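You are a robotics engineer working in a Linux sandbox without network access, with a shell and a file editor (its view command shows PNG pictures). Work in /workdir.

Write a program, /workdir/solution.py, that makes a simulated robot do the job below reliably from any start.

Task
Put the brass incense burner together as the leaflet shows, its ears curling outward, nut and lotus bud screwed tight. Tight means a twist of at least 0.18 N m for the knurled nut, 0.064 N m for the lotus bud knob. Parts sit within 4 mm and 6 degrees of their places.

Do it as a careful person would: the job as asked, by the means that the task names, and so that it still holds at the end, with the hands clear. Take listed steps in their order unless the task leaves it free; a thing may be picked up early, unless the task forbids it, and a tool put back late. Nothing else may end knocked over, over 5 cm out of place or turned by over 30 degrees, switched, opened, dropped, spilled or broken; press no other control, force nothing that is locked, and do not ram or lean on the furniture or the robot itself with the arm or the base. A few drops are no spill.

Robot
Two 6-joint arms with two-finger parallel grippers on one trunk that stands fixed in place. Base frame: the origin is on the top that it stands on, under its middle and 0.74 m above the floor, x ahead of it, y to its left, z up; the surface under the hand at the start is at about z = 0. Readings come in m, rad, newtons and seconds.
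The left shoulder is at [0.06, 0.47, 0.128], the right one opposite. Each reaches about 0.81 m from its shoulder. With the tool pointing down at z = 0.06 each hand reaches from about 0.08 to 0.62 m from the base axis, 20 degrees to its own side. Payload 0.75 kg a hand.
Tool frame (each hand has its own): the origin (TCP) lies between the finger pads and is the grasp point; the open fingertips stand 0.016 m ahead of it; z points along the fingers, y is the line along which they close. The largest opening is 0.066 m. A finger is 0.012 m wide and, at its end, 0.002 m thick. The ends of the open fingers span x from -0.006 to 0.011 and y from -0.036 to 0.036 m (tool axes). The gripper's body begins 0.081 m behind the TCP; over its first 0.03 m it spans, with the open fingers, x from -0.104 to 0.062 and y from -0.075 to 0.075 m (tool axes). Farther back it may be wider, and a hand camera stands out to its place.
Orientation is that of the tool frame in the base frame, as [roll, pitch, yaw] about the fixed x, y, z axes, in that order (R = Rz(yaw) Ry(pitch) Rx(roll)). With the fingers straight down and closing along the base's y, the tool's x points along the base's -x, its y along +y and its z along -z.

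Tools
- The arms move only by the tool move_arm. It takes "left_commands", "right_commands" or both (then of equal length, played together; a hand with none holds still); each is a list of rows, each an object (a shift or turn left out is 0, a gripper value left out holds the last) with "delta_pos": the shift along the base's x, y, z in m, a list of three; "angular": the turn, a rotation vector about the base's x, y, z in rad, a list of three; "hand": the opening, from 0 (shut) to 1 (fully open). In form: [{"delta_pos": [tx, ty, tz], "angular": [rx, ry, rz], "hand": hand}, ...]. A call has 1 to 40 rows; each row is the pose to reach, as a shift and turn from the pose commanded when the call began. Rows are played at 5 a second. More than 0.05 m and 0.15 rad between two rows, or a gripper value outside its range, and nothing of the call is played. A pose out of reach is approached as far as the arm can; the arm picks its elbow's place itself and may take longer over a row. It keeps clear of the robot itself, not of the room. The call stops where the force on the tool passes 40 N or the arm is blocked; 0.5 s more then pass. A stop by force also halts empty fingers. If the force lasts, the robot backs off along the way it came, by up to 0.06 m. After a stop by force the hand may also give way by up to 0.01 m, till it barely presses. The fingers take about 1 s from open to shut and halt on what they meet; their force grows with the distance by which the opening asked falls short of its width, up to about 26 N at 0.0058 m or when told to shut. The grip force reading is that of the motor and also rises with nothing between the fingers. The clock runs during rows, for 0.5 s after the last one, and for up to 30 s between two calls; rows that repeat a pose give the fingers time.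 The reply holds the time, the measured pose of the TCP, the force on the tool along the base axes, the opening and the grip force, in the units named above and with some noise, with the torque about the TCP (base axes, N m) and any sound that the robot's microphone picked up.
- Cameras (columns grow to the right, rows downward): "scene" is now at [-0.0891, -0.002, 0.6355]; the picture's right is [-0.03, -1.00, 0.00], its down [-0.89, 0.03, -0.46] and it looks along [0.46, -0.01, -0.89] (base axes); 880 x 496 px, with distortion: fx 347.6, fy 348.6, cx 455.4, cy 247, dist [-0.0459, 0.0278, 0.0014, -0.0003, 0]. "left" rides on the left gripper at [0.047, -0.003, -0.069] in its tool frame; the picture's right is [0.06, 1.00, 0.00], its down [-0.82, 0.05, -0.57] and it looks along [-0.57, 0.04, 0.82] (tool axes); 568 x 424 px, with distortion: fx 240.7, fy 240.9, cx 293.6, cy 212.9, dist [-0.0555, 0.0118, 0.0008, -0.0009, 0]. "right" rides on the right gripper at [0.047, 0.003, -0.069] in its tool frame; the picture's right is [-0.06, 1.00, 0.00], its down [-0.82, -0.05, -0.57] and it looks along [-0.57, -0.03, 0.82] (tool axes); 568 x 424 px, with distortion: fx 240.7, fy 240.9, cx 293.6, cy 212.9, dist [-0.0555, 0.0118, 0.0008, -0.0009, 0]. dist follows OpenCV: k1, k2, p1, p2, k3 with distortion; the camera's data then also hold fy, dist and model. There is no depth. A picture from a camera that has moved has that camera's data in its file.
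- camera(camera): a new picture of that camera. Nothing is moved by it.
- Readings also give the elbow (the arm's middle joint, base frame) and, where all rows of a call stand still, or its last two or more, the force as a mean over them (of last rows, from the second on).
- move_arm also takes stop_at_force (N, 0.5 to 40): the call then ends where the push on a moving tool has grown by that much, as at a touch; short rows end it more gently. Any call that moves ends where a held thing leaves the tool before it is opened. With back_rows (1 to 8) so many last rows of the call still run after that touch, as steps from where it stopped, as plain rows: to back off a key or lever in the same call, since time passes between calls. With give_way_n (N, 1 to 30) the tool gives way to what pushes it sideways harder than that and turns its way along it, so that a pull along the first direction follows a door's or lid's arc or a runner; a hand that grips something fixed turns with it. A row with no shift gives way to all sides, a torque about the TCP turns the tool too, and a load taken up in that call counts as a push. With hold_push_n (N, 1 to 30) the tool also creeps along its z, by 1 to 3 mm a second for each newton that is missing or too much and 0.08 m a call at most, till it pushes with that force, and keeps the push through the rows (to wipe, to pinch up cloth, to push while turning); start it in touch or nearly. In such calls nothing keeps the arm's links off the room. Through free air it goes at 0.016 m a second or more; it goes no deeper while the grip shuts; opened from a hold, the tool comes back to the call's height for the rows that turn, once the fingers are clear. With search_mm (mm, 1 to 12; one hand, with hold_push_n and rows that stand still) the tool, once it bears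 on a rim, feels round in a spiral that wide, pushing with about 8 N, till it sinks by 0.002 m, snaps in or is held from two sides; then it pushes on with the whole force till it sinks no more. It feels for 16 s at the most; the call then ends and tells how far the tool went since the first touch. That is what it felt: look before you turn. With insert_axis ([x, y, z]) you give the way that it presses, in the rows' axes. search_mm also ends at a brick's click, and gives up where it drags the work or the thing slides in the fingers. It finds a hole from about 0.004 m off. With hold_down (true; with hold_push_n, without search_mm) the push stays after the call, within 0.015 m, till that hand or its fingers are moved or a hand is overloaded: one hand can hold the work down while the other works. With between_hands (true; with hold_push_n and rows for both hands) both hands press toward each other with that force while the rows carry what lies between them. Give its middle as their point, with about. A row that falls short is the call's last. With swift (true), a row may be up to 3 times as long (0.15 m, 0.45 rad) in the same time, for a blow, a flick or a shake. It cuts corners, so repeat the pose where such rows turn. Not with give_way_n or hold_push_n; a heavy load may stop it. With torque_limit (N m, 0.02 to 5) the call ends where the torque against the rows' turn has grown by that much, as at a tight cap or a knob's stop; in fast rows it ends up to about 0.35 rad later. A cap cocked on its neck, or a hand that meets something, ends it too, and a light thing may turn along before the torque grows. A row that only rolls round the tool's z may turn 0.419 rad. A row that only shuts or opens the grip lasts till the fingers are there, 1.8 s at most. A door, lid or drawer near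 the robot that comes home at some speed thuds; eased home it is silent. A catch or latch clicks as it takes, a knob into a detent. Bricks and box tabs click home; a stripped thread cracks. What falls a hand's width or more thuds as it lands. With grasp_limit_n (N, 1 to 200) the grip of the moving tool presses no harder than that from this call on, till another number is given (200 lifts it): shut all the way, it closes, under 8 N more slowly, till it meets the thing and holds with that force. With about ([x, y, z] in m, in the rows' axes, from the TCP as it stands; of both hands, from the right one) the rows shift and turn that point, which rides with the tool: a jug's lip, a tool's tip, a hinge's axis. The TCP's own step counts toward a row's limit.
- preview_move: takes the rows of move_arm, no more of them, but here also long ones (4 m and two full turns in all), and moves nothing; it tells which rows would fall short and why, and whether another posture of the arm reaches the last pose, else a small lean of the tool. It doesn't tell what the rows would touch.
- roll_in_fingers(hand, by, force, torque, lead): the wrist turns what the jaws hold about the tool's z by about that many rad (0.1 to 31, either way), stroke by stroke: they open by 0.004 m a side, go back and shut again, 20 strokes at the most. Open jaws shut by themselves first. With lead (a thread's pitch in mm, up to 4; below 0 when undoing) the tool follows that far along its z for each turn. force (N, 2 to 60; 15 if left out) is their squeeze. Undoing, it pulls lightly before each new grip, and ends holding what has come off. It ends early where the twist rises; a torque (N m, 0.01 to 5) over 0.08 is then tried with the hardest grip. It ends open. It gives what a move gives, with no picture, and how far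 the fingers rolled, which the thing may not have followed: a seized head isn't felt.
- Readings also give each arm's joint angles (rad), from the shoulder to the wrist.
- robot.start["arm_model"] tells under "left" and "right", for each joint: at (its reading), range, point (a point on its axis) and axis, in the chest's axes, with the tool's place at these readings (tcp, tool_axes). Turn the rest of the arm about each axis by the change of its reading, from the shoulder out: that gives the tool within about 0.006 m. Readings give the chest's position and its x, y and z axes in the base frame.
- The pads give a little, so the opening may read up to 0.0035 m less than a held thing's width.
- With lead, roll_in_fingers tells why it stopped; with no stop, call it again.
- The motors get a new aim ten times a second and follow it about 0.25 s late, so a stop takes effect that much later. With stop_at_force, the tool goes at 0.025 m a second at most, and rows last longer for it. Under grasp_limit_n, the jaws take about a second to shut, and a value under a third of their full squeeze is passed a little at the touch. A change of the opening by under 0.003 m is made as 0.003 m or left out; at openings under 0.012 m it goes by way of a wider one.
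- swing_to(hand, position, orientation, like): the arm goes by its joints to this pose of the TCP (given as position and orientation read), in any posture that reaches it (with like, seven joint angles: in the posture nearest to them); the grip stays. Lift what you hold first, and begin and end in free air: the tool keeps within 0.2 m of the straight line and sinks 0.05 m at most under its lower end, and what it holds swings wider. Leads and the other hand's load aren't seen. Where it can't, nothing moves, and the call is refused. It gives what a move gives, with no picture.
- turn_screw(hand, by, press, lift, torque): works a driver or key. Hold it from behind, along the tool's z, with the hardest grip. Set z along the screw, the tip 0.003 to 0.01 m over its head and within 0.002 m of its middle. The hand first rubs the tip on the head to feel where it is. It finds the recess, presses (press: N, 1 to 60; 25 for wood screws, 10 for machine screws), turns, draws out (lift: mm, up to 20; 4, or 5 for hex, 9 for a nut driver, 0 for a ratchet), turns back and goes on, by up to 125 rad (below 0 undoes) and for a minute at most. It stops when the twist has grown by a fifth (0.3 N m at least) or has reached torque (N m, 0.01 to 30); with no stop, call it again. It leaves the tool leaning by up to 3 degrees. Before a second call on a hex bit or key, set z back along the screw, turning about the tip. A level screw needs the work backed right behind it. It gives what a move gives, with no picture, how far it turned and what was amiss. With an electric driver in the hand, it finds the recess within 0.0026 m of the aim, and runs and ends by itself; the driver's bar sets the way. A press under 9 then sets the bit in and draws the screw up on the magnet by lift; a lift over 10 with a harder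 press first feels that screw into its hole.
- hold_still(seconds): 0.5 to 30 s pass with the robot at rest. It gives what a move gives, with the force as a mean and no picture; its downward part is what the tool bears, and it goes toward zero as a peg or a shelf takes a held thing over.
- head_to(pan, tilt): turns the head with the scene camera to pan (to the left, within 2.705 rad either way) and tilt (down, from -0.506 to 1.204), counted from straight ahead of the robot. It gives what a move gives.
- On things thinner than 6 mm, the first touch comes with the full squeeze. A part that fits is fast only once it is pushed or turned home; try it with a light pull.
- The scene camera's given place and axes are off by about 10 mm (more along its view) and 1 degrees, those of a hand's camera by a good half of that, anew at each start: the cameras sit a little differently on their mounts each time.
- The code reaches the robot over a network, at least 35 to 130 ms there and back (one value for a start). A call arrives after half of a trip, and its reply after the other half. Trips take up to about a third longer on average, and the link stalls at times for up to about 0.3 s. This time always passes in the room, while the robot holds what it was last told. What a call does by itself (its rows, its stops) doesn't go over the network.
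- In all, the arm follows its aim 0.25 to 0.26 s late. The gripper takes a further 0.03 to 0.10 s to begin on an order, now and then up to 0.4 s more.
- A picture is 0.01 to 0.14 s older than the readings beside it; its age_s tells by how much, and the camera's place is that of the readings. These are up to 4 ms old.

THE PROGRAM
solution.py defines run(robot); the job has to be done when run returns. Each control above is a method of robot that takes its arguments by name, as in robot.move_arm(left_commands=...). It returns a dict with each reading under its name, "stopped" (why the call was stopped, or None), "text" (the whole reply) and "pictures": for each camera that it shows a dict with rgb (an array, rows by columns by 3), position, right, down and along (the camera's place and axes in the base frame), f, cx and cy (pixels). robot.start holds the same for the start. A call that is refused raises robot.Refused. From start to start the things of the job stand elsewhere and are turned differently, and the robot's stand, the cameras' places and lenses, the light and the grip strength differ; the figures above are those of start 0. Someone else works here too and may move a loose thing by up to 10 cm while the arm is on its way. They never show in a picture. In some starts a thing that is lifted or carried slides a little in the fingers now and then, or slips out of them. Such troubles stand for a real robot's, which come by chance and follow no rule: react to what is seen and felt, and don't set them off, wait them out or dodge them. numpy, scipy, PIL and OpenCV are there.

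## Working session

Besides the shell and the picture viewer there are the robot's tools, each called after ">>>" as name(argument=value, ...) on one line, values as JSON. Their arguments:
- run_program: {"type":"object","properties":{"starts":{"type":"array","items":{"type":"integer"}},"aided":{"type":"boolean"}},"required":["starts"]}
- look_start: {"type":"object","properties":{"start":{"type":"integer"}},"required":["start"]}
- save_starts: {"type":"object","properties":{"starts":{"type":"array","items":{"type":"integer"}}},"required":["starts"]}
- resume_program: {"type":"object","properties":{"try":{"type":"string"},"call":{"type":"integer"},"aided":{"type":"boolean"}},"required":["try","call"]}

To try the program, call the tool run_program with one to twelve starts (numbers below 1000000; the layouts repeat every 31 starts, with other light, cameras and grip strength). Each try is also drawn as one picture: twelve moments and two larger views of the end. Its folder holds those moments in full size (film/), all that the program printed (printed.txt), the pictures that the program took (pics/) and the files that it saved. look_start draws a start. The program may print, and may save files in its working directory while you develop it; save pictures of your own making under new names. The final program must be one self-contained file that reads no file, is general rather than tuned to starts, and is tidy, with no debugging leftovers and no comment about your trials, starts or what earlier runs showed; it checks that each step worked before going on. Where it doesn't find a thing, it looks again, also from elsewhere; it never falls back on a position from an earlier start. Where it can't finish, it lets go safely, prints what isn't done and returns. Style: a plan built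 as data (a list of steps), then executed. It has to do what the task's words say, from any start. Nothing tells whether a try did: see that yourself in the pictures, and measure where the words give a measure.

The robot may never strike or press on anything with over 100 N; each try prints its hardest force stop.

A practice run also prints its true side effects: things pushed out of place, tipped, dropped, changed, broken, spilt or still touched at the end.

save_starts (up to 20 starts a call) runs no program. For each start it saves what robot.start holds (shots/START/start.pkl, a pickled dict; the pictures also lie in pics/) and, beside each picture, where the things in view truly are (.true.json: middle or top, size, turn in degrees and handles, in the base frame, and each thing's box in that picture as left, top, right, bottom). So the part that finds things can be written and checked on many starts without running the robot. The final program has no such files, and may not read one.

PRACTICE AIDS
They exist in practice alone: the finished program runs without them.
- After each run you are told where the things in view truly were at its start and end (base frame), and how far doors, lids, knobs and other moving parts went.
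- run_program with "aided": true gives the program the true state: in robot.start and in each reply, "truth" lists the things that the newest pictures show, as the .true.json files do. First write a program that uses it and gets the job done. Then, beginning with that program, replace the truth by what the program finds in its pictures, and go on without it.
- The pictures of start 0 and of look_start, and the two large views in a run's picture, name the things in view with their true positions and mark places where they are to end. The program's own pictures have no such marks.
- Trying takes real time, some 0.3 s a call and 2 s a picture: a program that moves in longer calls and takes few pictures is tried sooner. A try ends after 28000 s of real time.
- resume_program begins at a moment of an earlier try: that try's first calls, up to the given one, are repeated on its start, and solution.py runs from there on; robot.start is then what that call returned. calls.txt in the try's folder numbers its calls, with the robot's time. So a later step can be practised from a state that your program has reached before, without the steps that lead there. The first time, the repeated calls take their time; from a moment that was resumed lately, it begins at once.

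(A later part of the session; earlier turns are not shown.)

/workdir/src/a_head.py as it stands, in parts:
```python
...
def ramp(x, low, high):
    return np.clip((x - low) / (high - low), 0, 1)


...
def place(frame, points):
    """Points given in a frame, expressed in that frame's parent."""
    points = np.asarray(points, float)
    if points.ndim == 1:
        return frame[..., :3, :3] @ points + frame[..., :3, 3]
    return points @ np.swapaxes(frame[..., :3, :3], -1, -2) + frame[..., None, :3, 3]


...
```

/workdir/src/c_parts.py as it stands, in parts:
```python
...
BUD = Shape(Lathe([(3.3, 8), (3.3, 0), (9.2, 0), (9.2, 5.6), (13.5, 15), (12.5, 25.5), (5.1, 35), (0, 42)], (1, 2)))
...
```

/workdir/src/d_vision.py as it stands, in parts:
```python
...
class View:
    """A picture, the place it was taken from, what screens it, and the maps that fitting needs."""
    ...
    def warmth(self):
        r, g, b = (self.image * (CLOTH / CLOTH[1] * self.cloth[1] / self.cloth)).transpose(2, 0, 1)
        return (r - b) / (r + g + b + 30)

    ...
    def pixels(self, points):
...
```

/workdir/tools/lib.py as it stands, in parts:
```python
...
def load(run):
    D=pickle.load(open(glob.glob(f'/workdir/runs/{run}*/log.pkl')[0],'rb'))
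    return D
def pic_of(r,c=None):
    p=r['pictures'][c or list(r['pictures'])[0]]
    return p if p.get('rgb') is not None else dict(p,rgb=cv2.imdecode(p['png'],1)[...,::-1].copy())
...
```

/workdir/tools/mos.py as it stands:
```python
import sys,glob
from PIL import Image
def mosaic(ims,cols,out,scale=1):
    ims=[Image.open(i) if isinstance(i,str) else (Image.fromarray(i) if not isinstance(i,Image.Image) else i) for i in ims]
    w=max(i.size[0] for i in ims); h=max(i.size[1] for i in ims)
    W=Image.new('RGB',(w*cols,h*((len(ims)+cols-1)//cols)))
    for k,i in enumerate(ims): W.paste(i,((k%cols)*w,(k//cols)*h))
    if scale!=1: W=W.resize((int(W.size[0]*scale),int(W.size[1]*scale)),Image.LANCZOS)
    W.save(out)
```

```bash
cd /workdir; cat src/k_work.py
```

```text
# ---------------------------------------------------------------- doing the work

PECKS = [np.zeros(3)] * 2 + [about(2, 2.4 * k) @ [0.75 * MM * np.sqrt(k), 0, 0] for k in range(1, 16)]
THREAD_PITCH = 1.2 * MM
SCREW_OPENING = 0.038


@dataclass
class Step:
    """A part goes on a support: where, how deep it slides in (mm), with what play, and what shows the place.
    A threaded part also has the length of its thread (mm), the twist that makes it tight, and the push (N)
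    that keeps its support from turning along."""
    part: str
    support: str = ""
    seats: tuple = ()
    depth: float = 0.0
    play: float = 0.0
    marks: tuple = ()
    thread: float = 0.0
    torque: float = 0.0
    push: int = 0

    @property
    def lift(self):
        return (self.depth + 25) * MM


class Work(World):
    """The skills: choosing the site, taking, setting down, fitting and screwing."""

    def begin(self, _):
        for arm in self.arms:
            arm.restate()
            self.calibrate(arm)
            self.park(arm)
            self.calibrate(arm)
        self.missing = [self.things[name] for name in LARGE_TO_SMALL]
        self.find()

    # ------------------------------------------------------------ where to build

    def ear_costs(self, bowls):
        """For each pose of the bowl, how hard it is to bring the ears from their stand to both sockets."""
        ear = self.things["first ear"]
        planner = Planner(self.arms, ear, self.obstacles(ear)[0], [])
        costs = planner.direct_costs((bowls[:, None] @ np.array(IN_BOWL)).reshape(-1, 4, 4), 0.045)
        return np.minimum(costs, 15).reshape(-1, 2).sum(1)

    def sites(self):
        """Poses for the foot, the present one first, and how hard the work would be at each."""
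        foot, bud = self.things["foot"], self.things["bud"]
        loose = self.obstacles(foot)[0]
        spots = SPOTS[(room_at(SPOTS, loose) > 0.078) & (abs(SPOTS[:, 1]) < 0.3)]
        spots = np.r_[foot.frame[None, :3, 3], spots]
        bowls = pose(spots + ON_ROD[2] * UP)[:, None] @ pose(rotation=about(2, np.arange(6) * np.pi / 6))
        costs = self.ear_costs(bowls.reshape(-1, 4, 4)).reshape(len(spots), -1).min(1)
        tops = Planner(self.arms, bud, loose, []).options(pose(spots + 0.18 * UP), 0.03, upright=True)
        costs += 4 * np.minimum(cheapest(tops.state, tops.cost, len(spots)), 10)
        costs += 100 * np.maximum(0.13 - room_at(spots, [column for column in loose if column[3] > 0.2]), 0)
        for name in ("lid", "cup", "neck", "stand"):
            costs += 30 * np.maximum(0.16 - np.linalg.norm((spots - self.things[name].middle)[:, :2], axis=1), 0)
        costs[1:] += tight_cost(room_at(spots[1:], loose) - 0.066) + 1.5 * HOP_COST + 5 * np.linalg.norm(spots[1:] - spots[0], axis=1)
        return pose(spots, foot.frame[:3, :3]), costs

    def set_out(self, step):
        foot = self.things[step.part]
        sites, costs = self.sites()
        if costs.argmin() or foot.grip:
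            self.carry(foot, lambda: (sites[1:], costs[1:]), lambda move: self.set_down(foot, move.end))

    def waiting_places(self, thing):
        """Where a small part may wait: standing if it can, and near the arm that will screw it on."""
        frames, costs = self.planner(thing).rests()
        shoulder = min((arm.shoulder for arm in self.arms), key=lambda at: np.linalg.norm(at - self.things["foot"].middle))
        reach = np.linalg.norm((frames[:, :3, 3] - shoulder)[:, :2], axis=1)
        return frames, costs + 2 * HOP_COST * (frames[:, 2, 2] < 0.9) + 1.5 * HOP_COST * ramp(reach, 0.48, 0.54)

    def clear_away(self, step):
        """A small part that lies close to the foot is moved off while the hand can still get at it."""
        thing = self.things[step.part]
        if thing.grip or np.linalg.norm((thing.middle - self.things["foot"].middle)[:2]) < ELBOW_ROOM - 0.02:
            self.carry(thing, lambda: self.waiting_places(thing), lambda move: self.set_down(thing, move.end))

    # ------------------------------------------------------------ taking and setting down

    def carry(self, thing, goals, finish, **manner):
        """Brings a thing to one of the goals, by way of the table where it has to change grips."""
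        for _ in range(5):
            if not thing.grip:
                self.take_stock()
                if not thing.inspected:
                    self.inspect(thing)
                self.take(thing, self.planner(thing).choose(*goals(), **manner))
            move = self.planner(thing).choose(*goals(), **manner)
            if move.final:
                return finish(move)
            self.set_down(thing, move.end)
        raise Trouble(f"the {thing.name} does not get to its place")

    def reach_for(self, arm, thing, held, opening, marks):
        """Brings the open hand down round a thing by sight. The marks are what has to stay in view."""
        self.take_turn(arm)
        hovers = [backed_off(thing.frame @ held, distance) for distance in (0.06, 0.05, BACK_OFF)]
        self.travel(arm, next((tool for tool in hovers if within_limits(arm.backward(tool))), hovers[-1]), opening)
        self.see(arm, *marks)
        for distance in (0.035, 0.018):
            arm.settle(backed_off(thing.frame @ held, distance), 2.5 * MM)
            self.see(arm, marks[-1])
        arm.settle(thing.frame @ held, 1.5 * MM, 0.008)
        self.look(arm, marks[-1])
        if gap(arm.frame, thing.frame @ held)[0] > 2 * MM:
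            arm.settle(thing.frame @ held, 1.5 * MM, 0.008)

    def take(self, thing, move):
        arm, grip = move.arm, move.grip
        held = inverse(thing.frame) @ move.start @ grip.frame
        thing.failed.append((arm, thing.frame @ held))
        self.reach_for(arm, thing, held, grip.opening, [thing.parent, thing] if thing.parent else [thing])
        arm.open_to(0, grasp_limit_n=200)
        if not -0.005 < arm.width - grip.width < 0.004 or arm.width < 0.3 * grip.width:
            arm.open_to(grip.opening)
            raise self.lose(thing)
        self.attach(arm, thing, grip, held)
        arm.line(shifted(arm.frame, 0.035 * UP), 0.008, free=False)
        arm.unsettle(0.5)
        self.check_load(arm)

    def attach(self, arm, thing, grip, held):
        """The closing fingers centre the thing and square it up; along the pads it stays as it was."""
        nominal, actual = inverse(held), inverse(arm.frame) @ thing.frame
        local = turned(nominal, turn_vector(actual[:3, :3] @ nominal[:3, :3].T) * [0, 1, 0], np.zeros(3))
        local = shifted(local, (place(actual, held[:3, 3]) - place(local, held[:3, 3])) * [1, 0, 1])
        thing.put(arm, local, spread([1.2, 0.4, 1.2], [1.5, 2, 1.5]))
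        thing.grip, arm.load = Grip(inverse(local), arm.width, grip.opening, 0), thing

    def has_slipped_out(self, arm):
        return arm.width < arm.load.grip.width - max(0.25 * arm.load.grip.width, 1.5 * MM)

    def check_load(self, arm, *marks):
        """Makes sure that the thing is still in the hand, and sees how it sits there. Returns the marks seen."""
        thing = arm.load
        if self.has_slipped_out(arm):
            raise Trouble(f"the {thing.name} has slipped out")
        seen = self.look(arm, thing, *marks)
        thing.grip.frame = inverse(thing.local)
        return [mark for mark in marks if mark in seen]

    def detach(self, arm):
        thing, frame = arm.load, arm.load.frame
        thing.grip = arm.load = None
        thing.lay(frame, 3, 5)
        return thing

    def lower(self, arm, aim, height, lowest, firm=(0, 0)):
        """Lowers the load stride by stride till it is borne or has reached the lowest height; between the two
        firm heights it is pushed on through some friction. Returns the height reached."""
        level = height
        while height > lowest + 0.1 * MM:
            sliding = firm[0] < level < firm[1]
            height = max(height - (0.007 if sliding or level > 0.012 else 0.004), lowest)
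            arm.line(shifted(aim, height * UP), 0.003, free=False)
            level = (arm.frame - aim)[2, 3]
            if level > height + (0.011 if firm[0] < level < firm[1] else 0.003):
                break
        return level

    def let_go(self, arm):
        opening = arm.load.grip.opening
        arm.ease()
        arm.open_to(min(arm.width + 0.008, opening))
        arm.open_to(opening)
        self.detach(arm)

    def withdraw(self, arm):
        arm.line(backed_off(arm.frame), 0.01, free=False)
        arm.unsettle(0.7)

    def set_down(self, thing, frame):
        arm = thing.parent
        self.travel(arm, shifted(frame, 0.035 * UP) @ inverse(thing.local))
        self.check_load(arm)
        aim = frame @ inverse(thing.local)
        arm.settle(shifted(aim, 0.016 * UP), 3 * MM)
        self.lower(arm, aim, 0.016, -0.016)
        self.let_go(arm)
        thing.lay(shifted(frame, (thing.frame - frame)[:3, 3] * [1, 1, 0]), 3, 4)
        self.withdraw(arm)
        self.see(arm, thing)
        thing.failed.clear()

    # ------------------------------------------------------------ fitting a part

    def seats(self, step):
        """The poses that the part may end in, and what speaks against each."""
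        support, part = self.things[step.support], self.things[step.part]
        frames = support.frame @ np.array(step.seats)
        if step.part == "bowl":
            return frames, self.ear_costs(frames)
        if part.kind is KINDS["ear"]:
            taken = [min(np.linalg.norm(other.frame[:3, 3] - frame[:3, 3]) for other in self.known() if other is not part) < 0.01
                     for frame in frames]
            near = np.linalg.norm(frames[:, :3, 3] - self.things["stand"].middle, axis=1)
            return frames, np.where(taken, np.inf, 50 * (near.max() - near))
        return frames, np.zeros(len(frames))

    def put_on(self, step):
        thing = self.things[step.part]
        if not thing.seated:
            self.carry(thing, lambda: self.seats(step), lambda move: self.fit_in(step, move),
                       lift=step.lift, on_burner=True, upright=bool(step.thread))

    def vantage(self, arm, hover, marks):
        """A pose beside the hovering one from which the load hides the marks least."""
        offsets = [about(2, angle) @ [radius, 0, 0.3 * radius] for radius in (0.03, 0.06, 0.09) for angle in np.arange(8) * np.pi / 4]
        tools = shifted(hover, np.array([0 * UP, *offsets]))
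        loose, burner = self.obstacles()
        postures = arm.backward(tools)
        room = np.minimum(arm_clearance(arm, postures, arm.width, loose + burner),
                          clearance(place(tools @ arm.load.local, arm.load.shape.corners), loose + burner))
        shown = np.array([self.shows(arm, tool, marks) for tool in tools])
        costs = (0.2 * (posture_cost(postures) + tight_cost(room + 0.005)) - 6 * np.sqrt(shown / (shown.max() + 1))
                 + 20 * np.linalg.norm((tools - hover)[:, :3, 3], axis=1))
        return tools[costs.argmin()]

    def fit_in(self, step, move):
        thing, support, arm = self.things[step.part], self.things[step.support], move.arm
        marks, depth = [self.things[name] for name in step.marks], step.depth * MM
        seat = inverse(support.frame) @ move.end
        home = (step.thread + min(0.6 * (step.depth - step.thread), 5)) * MM

        def aim(height=0.0):
            return shifted(support.frame @ seat, height * UP) @ inverse(thing.local)

        self.travel(arm, self.vantage(arm, aim(step.lift), marks))
        if not self.check_load(arm, *marks):
            raise self.lose(support.root)
        arm.settle(aim(depth + 0.015), 2 * MM)
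        self.check_load(arm, *marks)
        for offset in PECKS:
            arm.settle(shifted(aim(depth + 0.005), offset), 0.7 * MM)
            self.check_load(arm, *marks)
            target = shifted(aim(), offset)
            if gap(arm.frame, shifted(target, (depth + 0.005) * UP))[0] > 1.5 * MM:
                arm.settle(shifted(target, (depth + 0.005) * UP), 0.7 * MM)
            height = self.lower(arm, target, depth + 0.005, (step.thread - 8) * MM, (home, depth - 0.004))
            if height < home:
                break
        else:
            raise Trouble(f"the {thing.name} does not go in")
        if step.thread:
            self.detach(arm)
            thing.put(support, shifted(seat, step.thread * MM * UP), spread([0.2, 0.2, 1], [0.3, 0.3, 0]))
            thing.seated = True
            self.stroke(arm, step, self.sweep(arm)[1])
            return
        self.let_go(arm)
        thing.put(support, seat, spread([step.play, step.play, 0.3], [0.4, 0.4, 3]))
        thing.seated = True
        self.withdraw(arm)
        self.look(arm, *marks, thing)

    # ------------------------------------------------------------ screwing

    def sweep(self, arm):
        """The wrist angles between which the hand can turn freely where it is."""
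        angles = np.arange(-2.7, 2.71, 0.15)
        postures = arm.posture + np.outer(angles - arm.posture[5], np.eye(6)[5])
        blocked = angles[arm_clearance(arm, postures, SCREW_OPENING, *self.obstacles()) < 0.008]
        return (max(blocked[blocked < arm.posture[5] - 0.15] + 0.15, default=-2.7),
                min(blocked[blocked > arm.posture[5] + 0.15] - 0.15, default=2.7))

    def stroke(self, arm, step, to, push=3, row=0.4, limit=None):
        """Presses on a gripped part, turns it along its thread and lets go. Tells whether it met the torque limit."""
        thing, start = self.things[step.part], arm.reading[5]
        arm.send([arm.command] * (2 + push), hold_push_n=push)
        arm.twist(to, row, hold_push_n=push, torque_limit=limit or 0.04 + 0.4 * step.torque)
        met = "torque" in (arm.reply["stopped"] or "")
        thing.local = shifted(thing.local, -THREAD_PITCH * UP * (arm.reading[5] - start) / (2 * np.pi))
        arm.restate()
        arm.open_to(SCREW_OPENING)
        return met

    def regrip(self, arm, step, angle, squeeze):
        """Turns the open hand back, looks, and takes the part again. Returns how far it still stands out."""
        thing, marks = self.things[step.part], [self.things[name] for name in step.marks]
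        arm.twist(angle)
        self.belief.loosen(thing.root.slot, spread([1, 1, 0], [0, 0, 5]))
        self.belief.loosen(thing.slot, spread([0, 0, 0.7], 0))
        self.look(arm, *marks, thing)
        tool = thing.parent.frame @ pose(thing.local[:3, 3]) @ thing.kind.grips[0].frame
        tool = tool @ pose(rotation=about(2, heading(inverse(tool) @ arm.frame)))
        if np.linalg.norm((arm.frame - tool)[:3, 3] * [1, 1, 0.4]) > 1.2 * MM:
            arm.settle(tool, 1.2 * MM)
            arm.ease()
        arm.open_to(0, grasp_limit_n=squeeze)
        if abs(arm.width - thing.kind.grips[0].width) > 0.005:
            thing.seated = False
            raise self.lose(thing)
        return (thing.local - step.seats[0])[2, 3]

    def hand_on(self, step):
        """The arm whose open hand is round a threaded part; one is brought there if need be."""
        thing = self.things[step.part]
        for arm in self.arms:
            if np.linalg.norm(arm.frame[:3, 3] - thing.middle) < 0.025:
                return arm
        planner = self.planner(thing)
        ways = planner.options(thing.frame[None], on_burner=True, upright=True)
        if not len(ways.cost):
            raise Trouble(f"no hand gets at the {thing.name}")
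        arm, grip = planner.holds[ways.hold[ways.cost.argmin()]]
        held = inverse(thing.frame) @ ways.frame[ways.cost.argmin()] @ grip.frame
        self.reach_for(arm, thing, held, SCREW_OPENING, [self.things[step.marks[0]]])
        return arm

    def screw(self, step):
        """Runs a part down its thread with a light grip, then tightens it."""
        arm = self.hand_on(step)
        low, high = self.sweep(arm)
        spare = 2
        for _ in range(24):
            gap_left = self.regrip(arm, step, low, 16)
            met = self.stroke(arm, step, high)
            spare -= gap_left < 0.7 * MM
            if met and gap_left < 2.5 * MM or spare < 0:
                break
        else:
            raise Trouble(f"the {step.part} does not run down its thread")
        self.tighten(arm, step, max(low, min(high - 0.9, -0.5)))
        self.withdraw(arm)

    def tighten(self, arm, step, angle):
        """Twists with the hardest grip, pressing so that what lies below holds still, till the twist is met twice."""
        met = 0
        for share in (1, 1, 0.9, 0.8, 0.7, 0.7):
            self.regrip(arm, step, angle, 200)
            met += self.stroke(arm, step, angle + 0.8, step.push, 0.025, share * (1.5 * step.torque + 0.05))
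            if met == 2:
                break
        if not met:
            raise Trouble(f"the {step.part} does not get tight")

    # ------------------------------------------------------------ when something goes wrong

    def back_out(self):
        """Frees both hands, upward, and notes what they have lost."""
        for arm in self.arms:
            arm.ease()
            if arm.load and self.has_slipped_out(arm):
                self.lose(self.detach(arm))
            if not arm.load:
                arm.open_to(max(arm.width, SCREW_OPENING))
            if not self.is_parked(arm):
                rises = [shifted(arm.frame, rise * UP) for rise in (0.07, 0.05, 0.03, 0)]
                arm.line(next((tool for tool in rises if within_limits(arm.backward(tool))), arm.frame), 0.01, free=False)
            arm.restate()

    def perform(self, action, step):
        """Does one step, and after a mishap gets its bearings and tries again."""
        trouble = None
        for _ in range(6):
            try:
                if trouble:
                    self.back_out()
                    self.find()
                return action(self, step)
            except (Trouble, self.robot.Refused) as reason:
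                trouble = reason
        raise Trouble(str(trouble))

    def finish(self):
        """Puts down whatever is still held, and takes both hands away."""
        self.back_out()
        for arm in self.arms:
            if arm.load:
                self.set_down(arm.load, self.planner(arm.load).choose(*self.planner(arm.load).rests()).end)
            self.park(arm)
```

```bash
cd /workdir; cat tools/log.sh; sed -n 360,392p runs/020_start1/printed.txt | cut -c1-230
```

```text
#!/bin/sh
# log.sh run from to [grep -v pattern]
awk -v a=$2 -v b=$3 '/^\[[0-9]+ /{n=substr($1,2)+0} n>=a&&n<=b' /workdir/runs/$1*/printed.txt | grep -v "${4:-^$}" | sed 's/  */ /g; s/\[ /[/g' | cut -c1-190
[410 606s]    fit l bud q 0.33 n 60 s 1 [-0.1  0.2  0.2] [ 0.5 -0.4 -1.3]
[410 606s]        bud err [0.5 1.1 0. ] tilt 0
[412 607s]    fit l bud q 0.26 n 75 s 7 [ 0.8 -0.3 -1.7] [ 0.1 -0.4  5.1]
[412 607s]        bud err [0.8 1.  0. ] tilt 0
[414 608s]    fit l bud q 0.31 n 116 s 14 [ 2.  -1.1 -2.1] [-0.7  2.2  1.8]
[414 608s]        bud err [ 1.4  0.7 -0. ] tilt 0
[415 610s]   gripped width 25.4 off [-1.2 -0.4 -0.8]
[417 612s]    fit l bud q 0.38 n 104 s 35 [ 5.2 -2.  -6.3] [0.3 2.5 0.3]
[417 612s]        bud err [ 6.3 -0.2 -6. ] tilt 1
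[417 612s] == mark in bud
[417 612s] FIT IN bud
[419 617s]    fit l bud q 0.43 n 108 s 2 [-0.1  0.9  0.7] [ 0.7 -0.3  0. ]
[419 617s]    fit l lid q 0.55 n 177 s 2 [0.6 0.8 2.7] [-0.4  0.1 -0. ]
[419 617s]        bud err [ 0.5 -4.6 -5.5] tilt 2 | lid err [-0.4  0.7  0.8] tilt 0
[422 620s]    fit l bud q 0.40 n 104 s 0 [0.1 0.1 0. ] [ 0.5 -0.6  0. ]
[422 620s]    fit l lid q 0.58 n 173 s 0 [-0.1  0.2  0.8] [-0.2  0.2 -0. ]
[422 620s]        bud err [ 0.6 -4.8 -5.6] tilt 3 | lid err [-0.5  0.7  0.8] tilt 0
[425 622s]    fit l bud q 0.38 n 111 s 2 [-0.2  0.8  0.7] [ 0.2 -0.2 -0.1]
[425 622s]    fit l lid q 0.52 n 165 s 1 [-0.2  0.   0.9] [-0.3  0.2  0.1]
[425 622s]        bud err [ 0.5 -4.9 -6.4] tilt 3 | lid err [-0.5  0.7  0.8] tilt 0
[428 627s]   lower from 16.4 to -1.0: at 4.9 side [-0.2  0.5] F [ 4.1 -8.5  1.3]
[430 630s]   twist {'hold_push_n': 3, 'torque_limit': 0.0656} True roll 2.688 cmd 2.700 z 215.9 F [ 5.4 -9.2  6.8] Tz -0.06 w 25.4
[432 632s] !! move_arm None ['heard: thud']
[432 632s] == mark screw bud
[433 636s]   twist {} True roll -2.689 cmd -2.700 z 217.5 F [ 0.5 -1.9 -0.8] Tz -0.01 w 38.4
[434 636s]    fit l lid q 0.45 n 142 s 2 [-0.4 -0.4  2.9] [ 0.5 -0.1 -3.2]
[434 636s]    fit l bud q 0.26 n 74 s 134 [-4.  -3.4 -8.6] [ 0.7 -0.3  2.9]
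[434 636s]        lid err [-0.6  0.7  0.9] tilt 0 | bud err [189.2   5.  196.5] tilt 90
[437 640s] LOSE bud regrip
[437 640s] TROUBLE the bud is not where it was ['perform', 'screw', 'regrip', 'lose']
[437 640s] BACK OUT
[446 654s] found False bud False
[449 657s] found True bud err [0.9 1.7 0.3] tilt 90
```

```bash
cd /workdir; sed -n 1,60p runs/020_start2/printed.txt | cut -c1-200; echo ...; sed -n 100,110p runs/020_start2/printed.txt | cut -c1-200;  sed -n 140,160p runs/020_start2/printed.txt | cut -c1-200
```

```text
[0 0s] == mark begin parts
[2 1s] mount left True [-4.2 -0.2  7.3]
[4 4s] mount left True [-4.3 -0.1  7.2]
[6 5s] mount right True [-3.8 -6.   1.1]
[8 8s] mount right True [-3.9 -5.7  1.1]
[9 8s] found True foot err [ 1.6 -0.3  0. ] tilt 0
[9 8s] found True bowl err [-1.3 -0.3  0. ] tilt 0
[9 8s] found True stand err [0.6 0.3 0.1] tilt 0
[9 8s] found True neck err [-1.4 -3.6  0. ] tilt 0
[9 8s] found True lid err [-0.3  1.  -0.5] tilt 0
[9 8s] found True cup err [2.4 0.6 0. ] tilt 0
[9 8s] found True stem err [-0.2  0.3  0. ] tilt 0
[9 8s] found True nut err [-0.4  1.1  0.3] tilt 90
[9 8s] found True bud err [-260.9  598.3    0.3] tilt 90
[9 8s] == mark set_out foot
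[10 8s] TAKE foot left pitch 0 cost 9.8 final
[10 21s] JUMP foot [0.213, 0.104, 0.04] [0.172, 0.058, 0.04] tilt 0
[12 21s]    fit l foot q 0.64 n 261 s 28 [-39.7 -42.1  -7.2] [-1.3 -0.2 -3.3]
[12 21s]        foot err [36.5 36.9 -0. ] tilt 0
[12 23s] JUMP foot [0.171, 0.057, 0.04] [0.156, 0.04, 0.04] tilt 0
[14 23s]    fit l foot q 0.62 n 317 s 561 [-10.5 -23.    0.3] [ 0.2 -1.1 -0.7]
[14 23s]        foot err [41.1 32.1 -0. ] tilt 0
[16 24s]    fit l foot q 0.84 n 375 s 48 [ 2.3 -4.6  2.5] [ 2.2 -0.4 -0.6]
[16 24s]        foot err [43.9 24.9  0.2] tilt 0
[18 26s]    fit l foot q 0.81 n 390 s 7 [ 0.  -0.3  1.8] [ 1.2 -0.2  1.2]
[18 26s]        foot err [44.6 22.9  0.3] tilt 0
[20 29s]   gripped width 7.6 off [-0.5 -0.1 -0.9]
[22 30s]    fit l foot q 0.75 n 318 s 1 [0.1 0.5 1.1] [ 0.1 -0.3 -0. ]
[22 30s]        foot err [43.1 22.6  1.9] tilt 2
[22 30s] SET DOWN foot [225.  25.   0.]
[22 36s] JUMP bowl [0.131, -0.112, 0.028] [0.129, -0.124, 0.028] tilt 0
[24 36s]    fit l foot q 0.74 n 308 s 11 [-0.2  0.7  0.2] [1.9 0.8 0. ]
[24 36s]        foot err [47.1 24.6  2.8] tilt 3
[32 45s]   lower from 16.0 to -16.0: at 2.6 side [-1.2 -0.1] F [ 0.3 -9.1 -3.9]
[37 51s]    fit l foot q 0.85 n 263 s 6 [-0.8  8.5 -2.3] [ 1.8 -0.6 -0.7]
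[37 51s]        foot err [48.7 19.8  0. ] tilt 0
[37 51s] == mark clear_away nut
[37 51s] == mark clear_away bud
[37 51s] == mark put_on stem
[38 51s] TAKE stem left pitch 0 cost 0.0 final
[40 55s]    fit l stem q 0.08 n 155 s 6 [-0.7 10.6  0.9] [0.1 0.3 0.2]
[40 55s]        stem err [-0.2  0.3  0. ] tilt 0
[40 55s] LOSE stem see
[40 55s] TROUBLE the stem is not where it was ['take', 'reach_for', 'see', 'lose']
[40 55s] BACK OUT
[49 66s] found True stem err [-0.2  0.3  0. ] tilt 0
[50 66s] TAKE stem left pitch 0 cost 0.0 final
[52 69s]    fit l stem q 0.10 n 194 s 21 [ 1.8 22.1 -0.4] [0.3 0.3 0.8]
[52 69s]        stem err [-0.2  0.3  0. ] tilt 0
[52 69s] LOSE stem see
[52 69s] TROUBLE the stem is not where it was ['take', 'reach_for', 'see', 'lose']
[52 69s] BACK OUT
[61 81s] found True stem err [-0.1  0.3  0. ] tilt 0
[62 81s] TAKE stem left pitch 0 cost 0.0 final
[64 83s]    fit l stem q 0.11 n 165 s 17 [ 1.2 20.  -1. ] [0.4 0.4 1.3]
[64 83s]        stem err [-0.1  0.3  0. ] tilt 0
[64 83s] LOSE stem see
[64 83s] TROUBLE the stem is not where it was ['take', 'reach_for', 'see', 'lose']
[64 83s] BACK OUT
[73 94s] found True stem err [-0.2  0.3  0. ] tilt 0
...
[123 164s]        bowl err [ 0.7  9.3 -0. ] tilt 1
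[123 164s] == mark in bowl
[123 164s] FIT IN bowl
[125 177s]    fit r bowl q 0.58 n 214 s 0 [-0.1 -0.  -0.1] [-0.1  0.1 -0.1]
[125 177s]    fit r foot q 0.10 n 94 s 7 [-15.8   5.9   1.8] [0.3 0.7 1.5]
[125 177s]    fit r stem q 0.09 n 76 s 3 [0.5 5.9 3.8] [2.3 0.5 0.3]
[125 177s]        bowl err [-4.1 10.1 -1.1] tilt 2 | foot err [46.2 16.5  0. ] tilt 0 | stem err [45.9 17.8  0.1] tilt 0
[125 177s] LOSE foot fit_in
[125 177s] TROUBLE the foot is not where it was ['<lambda>', 'fit_in', 'lose']
[125 177s] BACK OUT
[133 190s] found True foot err [ 2.7 -1.   0. ] tilt 0
[168 247s]        nut err [13.5  0.7  0.3] tilt 90
[169 248s]   gripped width 25.3 off [ 0.9  1.5 -0.2]
[171 250s]    fit l nut q 0.48 n 161 s 0 [ 0.2 -0.3  0.3] [-0.2 -0.1 -0.1]
[171 250s]        nut err [12.9  0.5 -0.1] tilt 89
[171 250s] SET DOWN nut [375.  25.   0.]
[173 260s]    fit l nut q 0.49 n 154 s 3 [-0.8 -0.5 -0.4] [ 1.7 -0.8 -0. ]
[173 260s]        nut err [41.1 26.3  5.7] tilt 1
[177 265s]   lower from 16.0 to -16.0: at 5.9 side [ 0.8 -0.7] F [ 5.3 -1.9  8.5]
[182 270s]    fit l nut q 0.49 n 139 s 4 [ 0.1 -1.4  5.8] [-0.1  0.3  2.4]
[182 270s]        nut err [41.  27.3 -0.4] tilt 0
[183 270s] LOSE nut note_gone
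[183 270s] TROUBLE the nut is not where it was ['put_on', 'carry', 'take_stock', 'note_gone', 'lose']
[185 276s] found True nut err [ 6.2  0.2 -0.5] tilt 0
[187 281s] inspected nut err [-290.3  557.7   -6.7] tilt 0 yaw 68 47.0
[187 281s] TROUBLE no way to bring the nut to its place ['run', 'steps', 'perform', 'put_on', 'carry', 'choose']
[187 281s] BACK OUT
[198 304s] LOSE nut inspect
[198 304s] TROUBLE the nut is not where it was ['put_on', 'carry', 'inspect', 'lose']
[198 304s] BACK OUT
[207 320s] found True nut err [-288.   549.1   -6.7] tilt 0
[210 328s] LOSE nut inspect
```

```bash
cd /workdir; cat tools/ovl.py; cat tools/lib.py | head -90; cd tools; OMP_NUM_THREADS=1 python ovl.py 020_start1 420 410:bud 414:bud 417:bud 425:bud 425:bud:e 414:bud:e
```

```text
# ovl.py run call:name[:e] ... -> /tmp/o.png ; overlay of the fit (or expected) on the picture
import sys; sys.path.insert(0,'/workdir/tools')
from lib import *
D=load(sys.argv[1]); ims=[]
size=int(sys.argv[2])
for a in sys.argv[3:]:
    c,name,*e=a.split(':'); c=int(c)
    N=[n for n in D['notes'] if n['call']==c and name in n['name']][0]
    v=View(pic_of(D['log'][c][2]),N['cam'],screen=fingers(N['width']).at(N['tool']))
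    shape=KINDS[N['name'].split()[-1]].shape
    oth=[KINDS[k.split()[-1]].shape.at(f) for k,f in N['world'].items() if k!=N['name']]
    f=Fit(v,shape,N['expected'],N['prior'],sum(oth[1:],oth[0])); f.frame=N['expected'] if e else N['frame']
    ims.append(draw(v,dots(f),zoom=size,pad=25,text=a+' q%.2f'%N['q']))
H=max(i.shape[0] for i in ims); W=max(i.shape[1] for i in ims)
ims=[np.pad(i,((0,H-i.shape[0]),(0,W-i.shape[1]),(0,0))) for i in ims]
per=max(1,1500//W)
while len(ims)%per and len(ims)>per: ims.append(0*ims[0])
im=np.vstack([np.hstack(ims[i:i+per]) for i in range(0,len(ims),per)])
cv2.imwrite('/tmp/o.png',im[...,::-1])
import glob,pickle,sys,json,time
sys.path.insert(0,'/workdir/tools')
for f in sorted(glob.glob('/workdir/src/[a-y]_*.py')): exec(compile(open(f).read(),f,'exec'))
from mos import mosaic
from scipy.spatial.transform import Rotation as Rot
np.set_printoptions(precision=2,suppress=True,linewidth=200)
def tcp_of(r,h): return pose(r[h+'_position'],Rot.from_euler('xyz',r[h+'_orientation']).as_matrix())
def true_pose(o):
    n=o['name'].split()[-1]; c=np.array(o['centre']); H=o['size'][2]; R=about(2,np.radians(o['yaw']))
    if o['tilt']>80 and n in('nut','knob'): R=R@about(1,-np.pi/2)
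    return pose(c-R[:,2]*H/2,R)
def draw(v,uvs,zoom=3,pad=14,box=None,text=None,flip=True,gamma=.8):
    A=np.concatenate(uvs)
    x0,y0=np.clip(A.min(0)-pad,0,v.size-20).astype(int); x1,y1=np.clip(A.max(0)+pad,[x0+20,y0+20],v.size).astype(int)
    if box: x0,y0,x1,y1=box
    if zoom>20: zoom=zoom/max(x1-x0,y1-y0)
    im=cv2.resize((255*(v.rgb[y0:y1,x0:x1]/255.)**gamma).astype(np.uint8),None,fx=zoom,fy=zoom,interpolation=cv2.INTER_CUBIC)
    for uv,col in zip(uvs,[(0,255,255),(255,0,255),(255,255,255),(255,0,0),(0,0,255)]*9):
        for u in uv:
            if abs(u).max()<3000: cv2.circle(im,tuple((((u-[x0,y0]+.5)*zoom-.5)*16).round().astype(int).tolist()),16,col,-1,cv2.LINE_AA,4)
    if flip: im=im[::-1,::-1].copy()
    if text: cv2.putText(im,text,(2,12),0,.42,(255,255,255))
    return im
def dots(f):
    X,T,o=f.edges(f.frame); uv=f.view.pixels(place(f.frame,X)); k=f.view.is_open(uv)>0
    return [uv[o&k],uv[~o&k]] if k.any() else [uv]
def finger_hulls(w):
    P=np.array([(8.7,-.3,16.5),(-.8,-.85,15.2),(-17,3.55,-30),(17,18,-25),(22,28,-50),(-25,6,-55),(-25,30,-55)])*MM+[0,w/2,0]
    return [P*[1,s,1] for s in(1,-1)]
def load(run):
    D=pickle.load(open(glob.glob(f'/workdir/runs/{run}*/log.pkl')[0],'rb'))
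    return D
def pic_of(r,c=None):
    p=r['pictures'][c or list(r['pictures'])[0]]
    return p if p.get('rgb') is not None else dict(p,rgb=cv2.imdecode(p['png'],1)[...,::-1].copy())
def scatter(x,y,c=None,title='',size=(250,230)):
    im=np.full((size[1],size[0],3),255,np.uint8); x,y=np.asarray(x,float),np.asarray(y,float)
    c=np.zeros(len(x)) if c is None else np.asarray(c,float); col=cv2.applyColorMap((255*(c-c.min())/(np.ptp(c)+1e-9)).astype(np.uint8),cv2.COLORMAP_JET)[:,0]
    f=lambda v,V,n:int(8+(n-30)*(v-V.min())/(np.ptp(V)+1e-9))
    cv2.line(im,(f(0,x,size[0]),0),(f(0,x,size[0]),999),(200,200,200)); cv2.line(im,(0,size[1]-f(0,y,size[1])),(999,size[1]-f(0,y,size[1])),(200,200,200))
    for a,b,k in zip(x,y,col): cv2.circle(im,(f(a,x,size[0]),size[1]-f(b,y,size[1])),2,k.tolist(),-1)
    cv2.putText(im,'%s x%.3g:%.3g y%.3g:%.3g'%(title,x.min(),x.max(),y.min(),y.max()),(1,10),0,.36,(0,0,0)); cv2.rectangle(im,(0,0),(size[0]-1,size[1]-1),0)
    return im
def state_of(run,tag):
    D=load(run); g=dict(globals()); exec(open('/workdir/tools/devrig.py').read(),g)
    class R: start=D['log'][0][2]
    return g['restore'](R,D['states'][tag][1]),D
```

View /tmp/o.png

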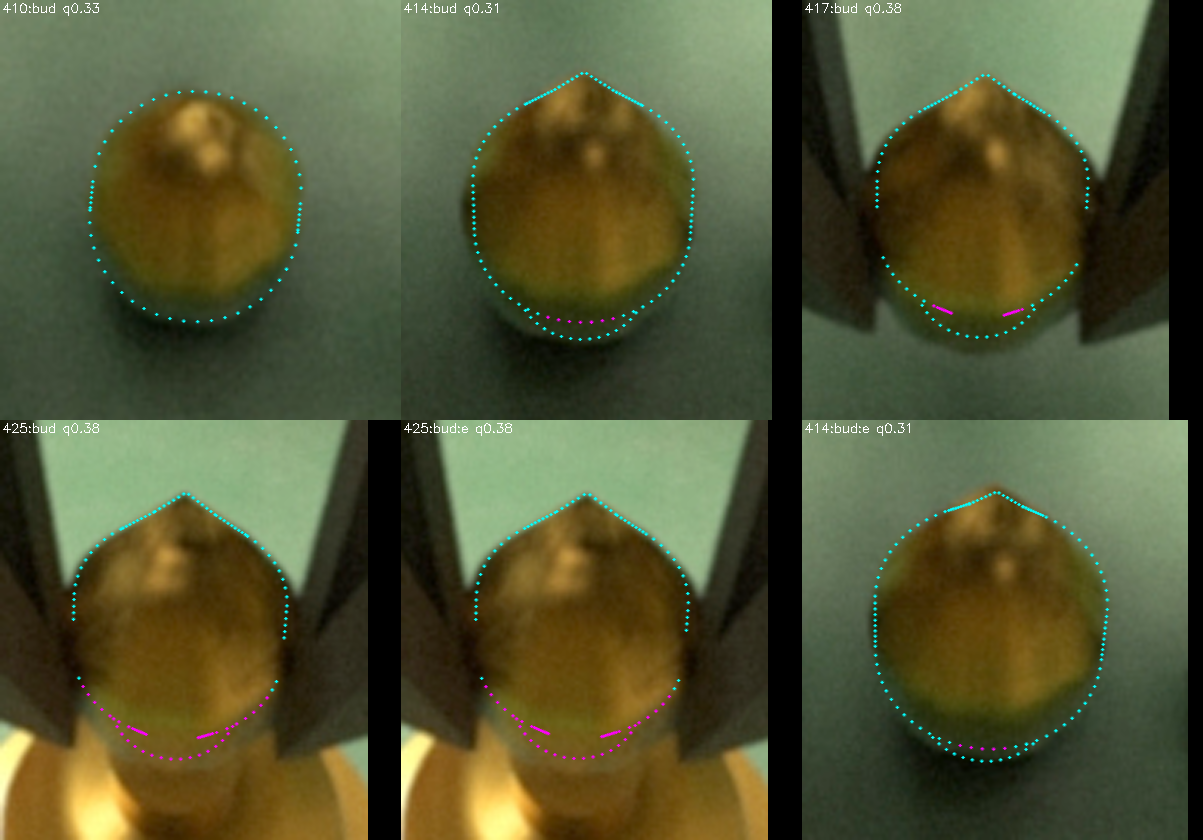

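```bash
cd /workdir/tools; cat > /tmp/w.py <<'E'
import sys; sys.path.insert(0,'/workdir/tools')
from lib import *
rows=[]
for run,calls in (('020_start1',(414,417,425)),('020_start3',None),('020_start4',None)):
    D=load(run); N=[n for n in D['notes'] if n['name']=='bud']
    if calls is None:
        c0=D['states']['in bud'][0]; calls=[n['call'] for n in N if n['call']<=c0][-2:]+[n['call'] for n in N if n['call']>c0][2:3]
    ims=[]
    for c in calls:
        n=[n for n in N if n['call']==c][0]; v=View(pic_of(D['log'][c][2]),n['cam'])
        u=v.pixels(place(n['frame'],BUD.middle)).astype(int); s=np.s_[max(u[1]-60,0):u[1]+60,u[0]-60:u[0]+60]
        a=(255*(v.rgb[s]/255.)**.6).astype(np.uint8); w=cv2.applyColorMap((255*ramp(v.warmth[s],0,.4)).astype(np.uint8),cv2.COLORMAP_JET)[...,::-1]
        ims+=[cv2.resize(np.ascontiguousarray(i[::-1,::-1]),(240,240),interpolation=cv2.INTER_CUBIC) for i in (a,w)]
    rows.append(np.hstack(ims))
cv2.imwrite('/tmp/o.png',np.vstack(rows)[...,::-1])
E
OMP_NUM_THREADS=1 python /tmp/w.py; for s in 3 4; do grep -E "fit . bud|bud err|in bud|gripped|lower" ../runs/020_start$s/printed.txt | grep -B12 -A9 "in bud" | sed 's/  */ /g' | cut -c1-120; echo; done
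```

```text
[496 731s] bud err [7. 3.5 0. ] tilt 0
[499 737s] fit r bud q 0.38 n 55 s 6 [ 0.9 -0.7 -1.5] [1.5 0.7 2.6]
[499 737s] bud err [7.4 3.2 0. ] tilt 0
[501 738s] fit r bud q 0.33 n 68 s 3 [ 0.3 0.4 -0.8] [ 0.1 -0.3 1.2]
[501 738s] bud err [7.5 3.3 0. ] tilt 0
[503 739s] fit r bud q 0.33 n 79 s 3 [ 0. -0. 0.2] [ 0.5 -0.1 -4. ]
[503 739s] bud err [7.4 3.2 0. ] tilt 0
[505 741s] fit r bud q 0.35 n 130 s 5 [0.7 0.3 0.9] [-0.7 2.3 1.2]
[505 741s] bud err [7.8 3.4 0. ] tilt 0
[506 742s] gripped width 25.2 off [-0.8 -0.9 -1.3]
[508 744s] fit r bud q 0.37 n 137 s 14 [-2.5 -2.1 3.2] [-3.5 3.2 0.1]
[508 744s] bud err [6.5 2.7 2.2] tilt 2
[508 744s] == mark in bud
[510 749s] fit r bud q 0.44 n 135 s 1 [-0. 0.1 0.4] [-1. 0.6 -0. ]
[510 749s] bud err [ 7.1 -0.2 0.5] tilt 2 | lid err [7.6 0.3 1.1] tilt 0
[513 751s] fit r bud q 0.44 n 137 s 1 [-0.1 -0.1 0.4] [-0.9 0.1 0. ]
[513 751s] bud err [ 7.1 -0.7 -0.2] tilt 3 | lid err [7.6 0.3 1.1] tilt 0
[516 754s] fit r bud q 0.45 n 136 s 4 [ 0.5 0.7 -0.7] [-0.5 0.1 -0.1]
[516 754s] bud err [ 7. -0.7 -0.4] tilt 4 | lid err [7.6 0.2 1.1] tilt 0
[518 757s] lower from 16.4 to -1.0: at 10.8 side [0.6 0.3] F [ 9.2 15.5 8.2]
[521 759s] fit r bud q 0.46 n 136 s 4 [ 0.5 0.8 -0.8] [-0.3 0.3 -0.1]
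[521 759s] bud err [ 6.8 -0.3 -0.4] tilt 3 | lid err [7.5 0.2 1.1] tilt 0

[436 680s] bud err [3.7 1.1 0.1] tilt 0
[439 686s] fit r bud q 0.38 n 47 s 9 [ 0.2 2.6 -1.6] [0.2 0.3 8. ]
[439 686s] bud err [3.9 2.2 0. ] tilt 0
[441 688s] fit r bud q 0.30 n 62 s 12 [ 0.7 1.2 -2.6] [ 0.5 0.8 -1.7]
[441 688s] bud err [4.3 2.8 0. ] tilt 0
[443 689s] fit r bud q 0.32 n 76 s 6 [ 0.8 0.8 -0.2] [ 1.5 0.6 -1.8]
[443 689s] bud err [4.4 2.9 0. ] tilt 0
[445 691s] fit r bud q 0.31 n 131 s 5 [-0. 0.7 1.3] [-1.5 0.5 0.6]
[445 691s] bud err [4.4 3.1 0. ] tilt 0
[447 694s] gripped width 25.2 off [ 0.6 -0.2 -0.2]
[449 696s] fit r bud q 0.43 n 111 s 17 [ 1.7 3.5 -4. ] [-2.5 0.6 -0. ]
[449 696s] bud err [ 5.3 6.1 -3.3] tilt 1
[449 696s] == mark in bud
[451 700s] fit r bud q 0.44 n 115 s 4 [-0.1 -1.1 0.9] [-1.4 0. -0. ]
[451 700s] bud err [ 3. 5.7 -6.8] tilt 0 | lid err [ 2.2 -0.1 -0.1] tilt 0
[453 702s] fit r bud q 0.42 n 131 s 44 [-0.6 -3.9 3.9] [-0.9 0.3 -0. ]
[453 702s] bud err [ 3.1 1.8 -3.1] tilt 1 | lid err [ 2.2 -0.2 -0.1] tilt 0
[455 703s] fit r bud q 0.47 n 133 s 0 [-0.1 -0.3 0.4] [ 0.1 0.1 -0.1]
[455 703s] bud err [ 2.8 2.4 -3.1] tilt 3 | lid err [ 2.2 -0.2 -0. ] tilt 0
[459 709s] lower from 16.4 to -1.0: at 4.2 side [0.4 1.3] F [ 0.2 6.3 18.4]
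[465 720s] fit r bud q 0.56 n 139 s 8 [0.7 1. 0.3] [ 1.6 -2.6 0.5]
[465 720s] lid err [ 3.2 -1.8 0.2] tilt 0 | bud err [ 3.5 -1.3 -0.8] tilt 0
```

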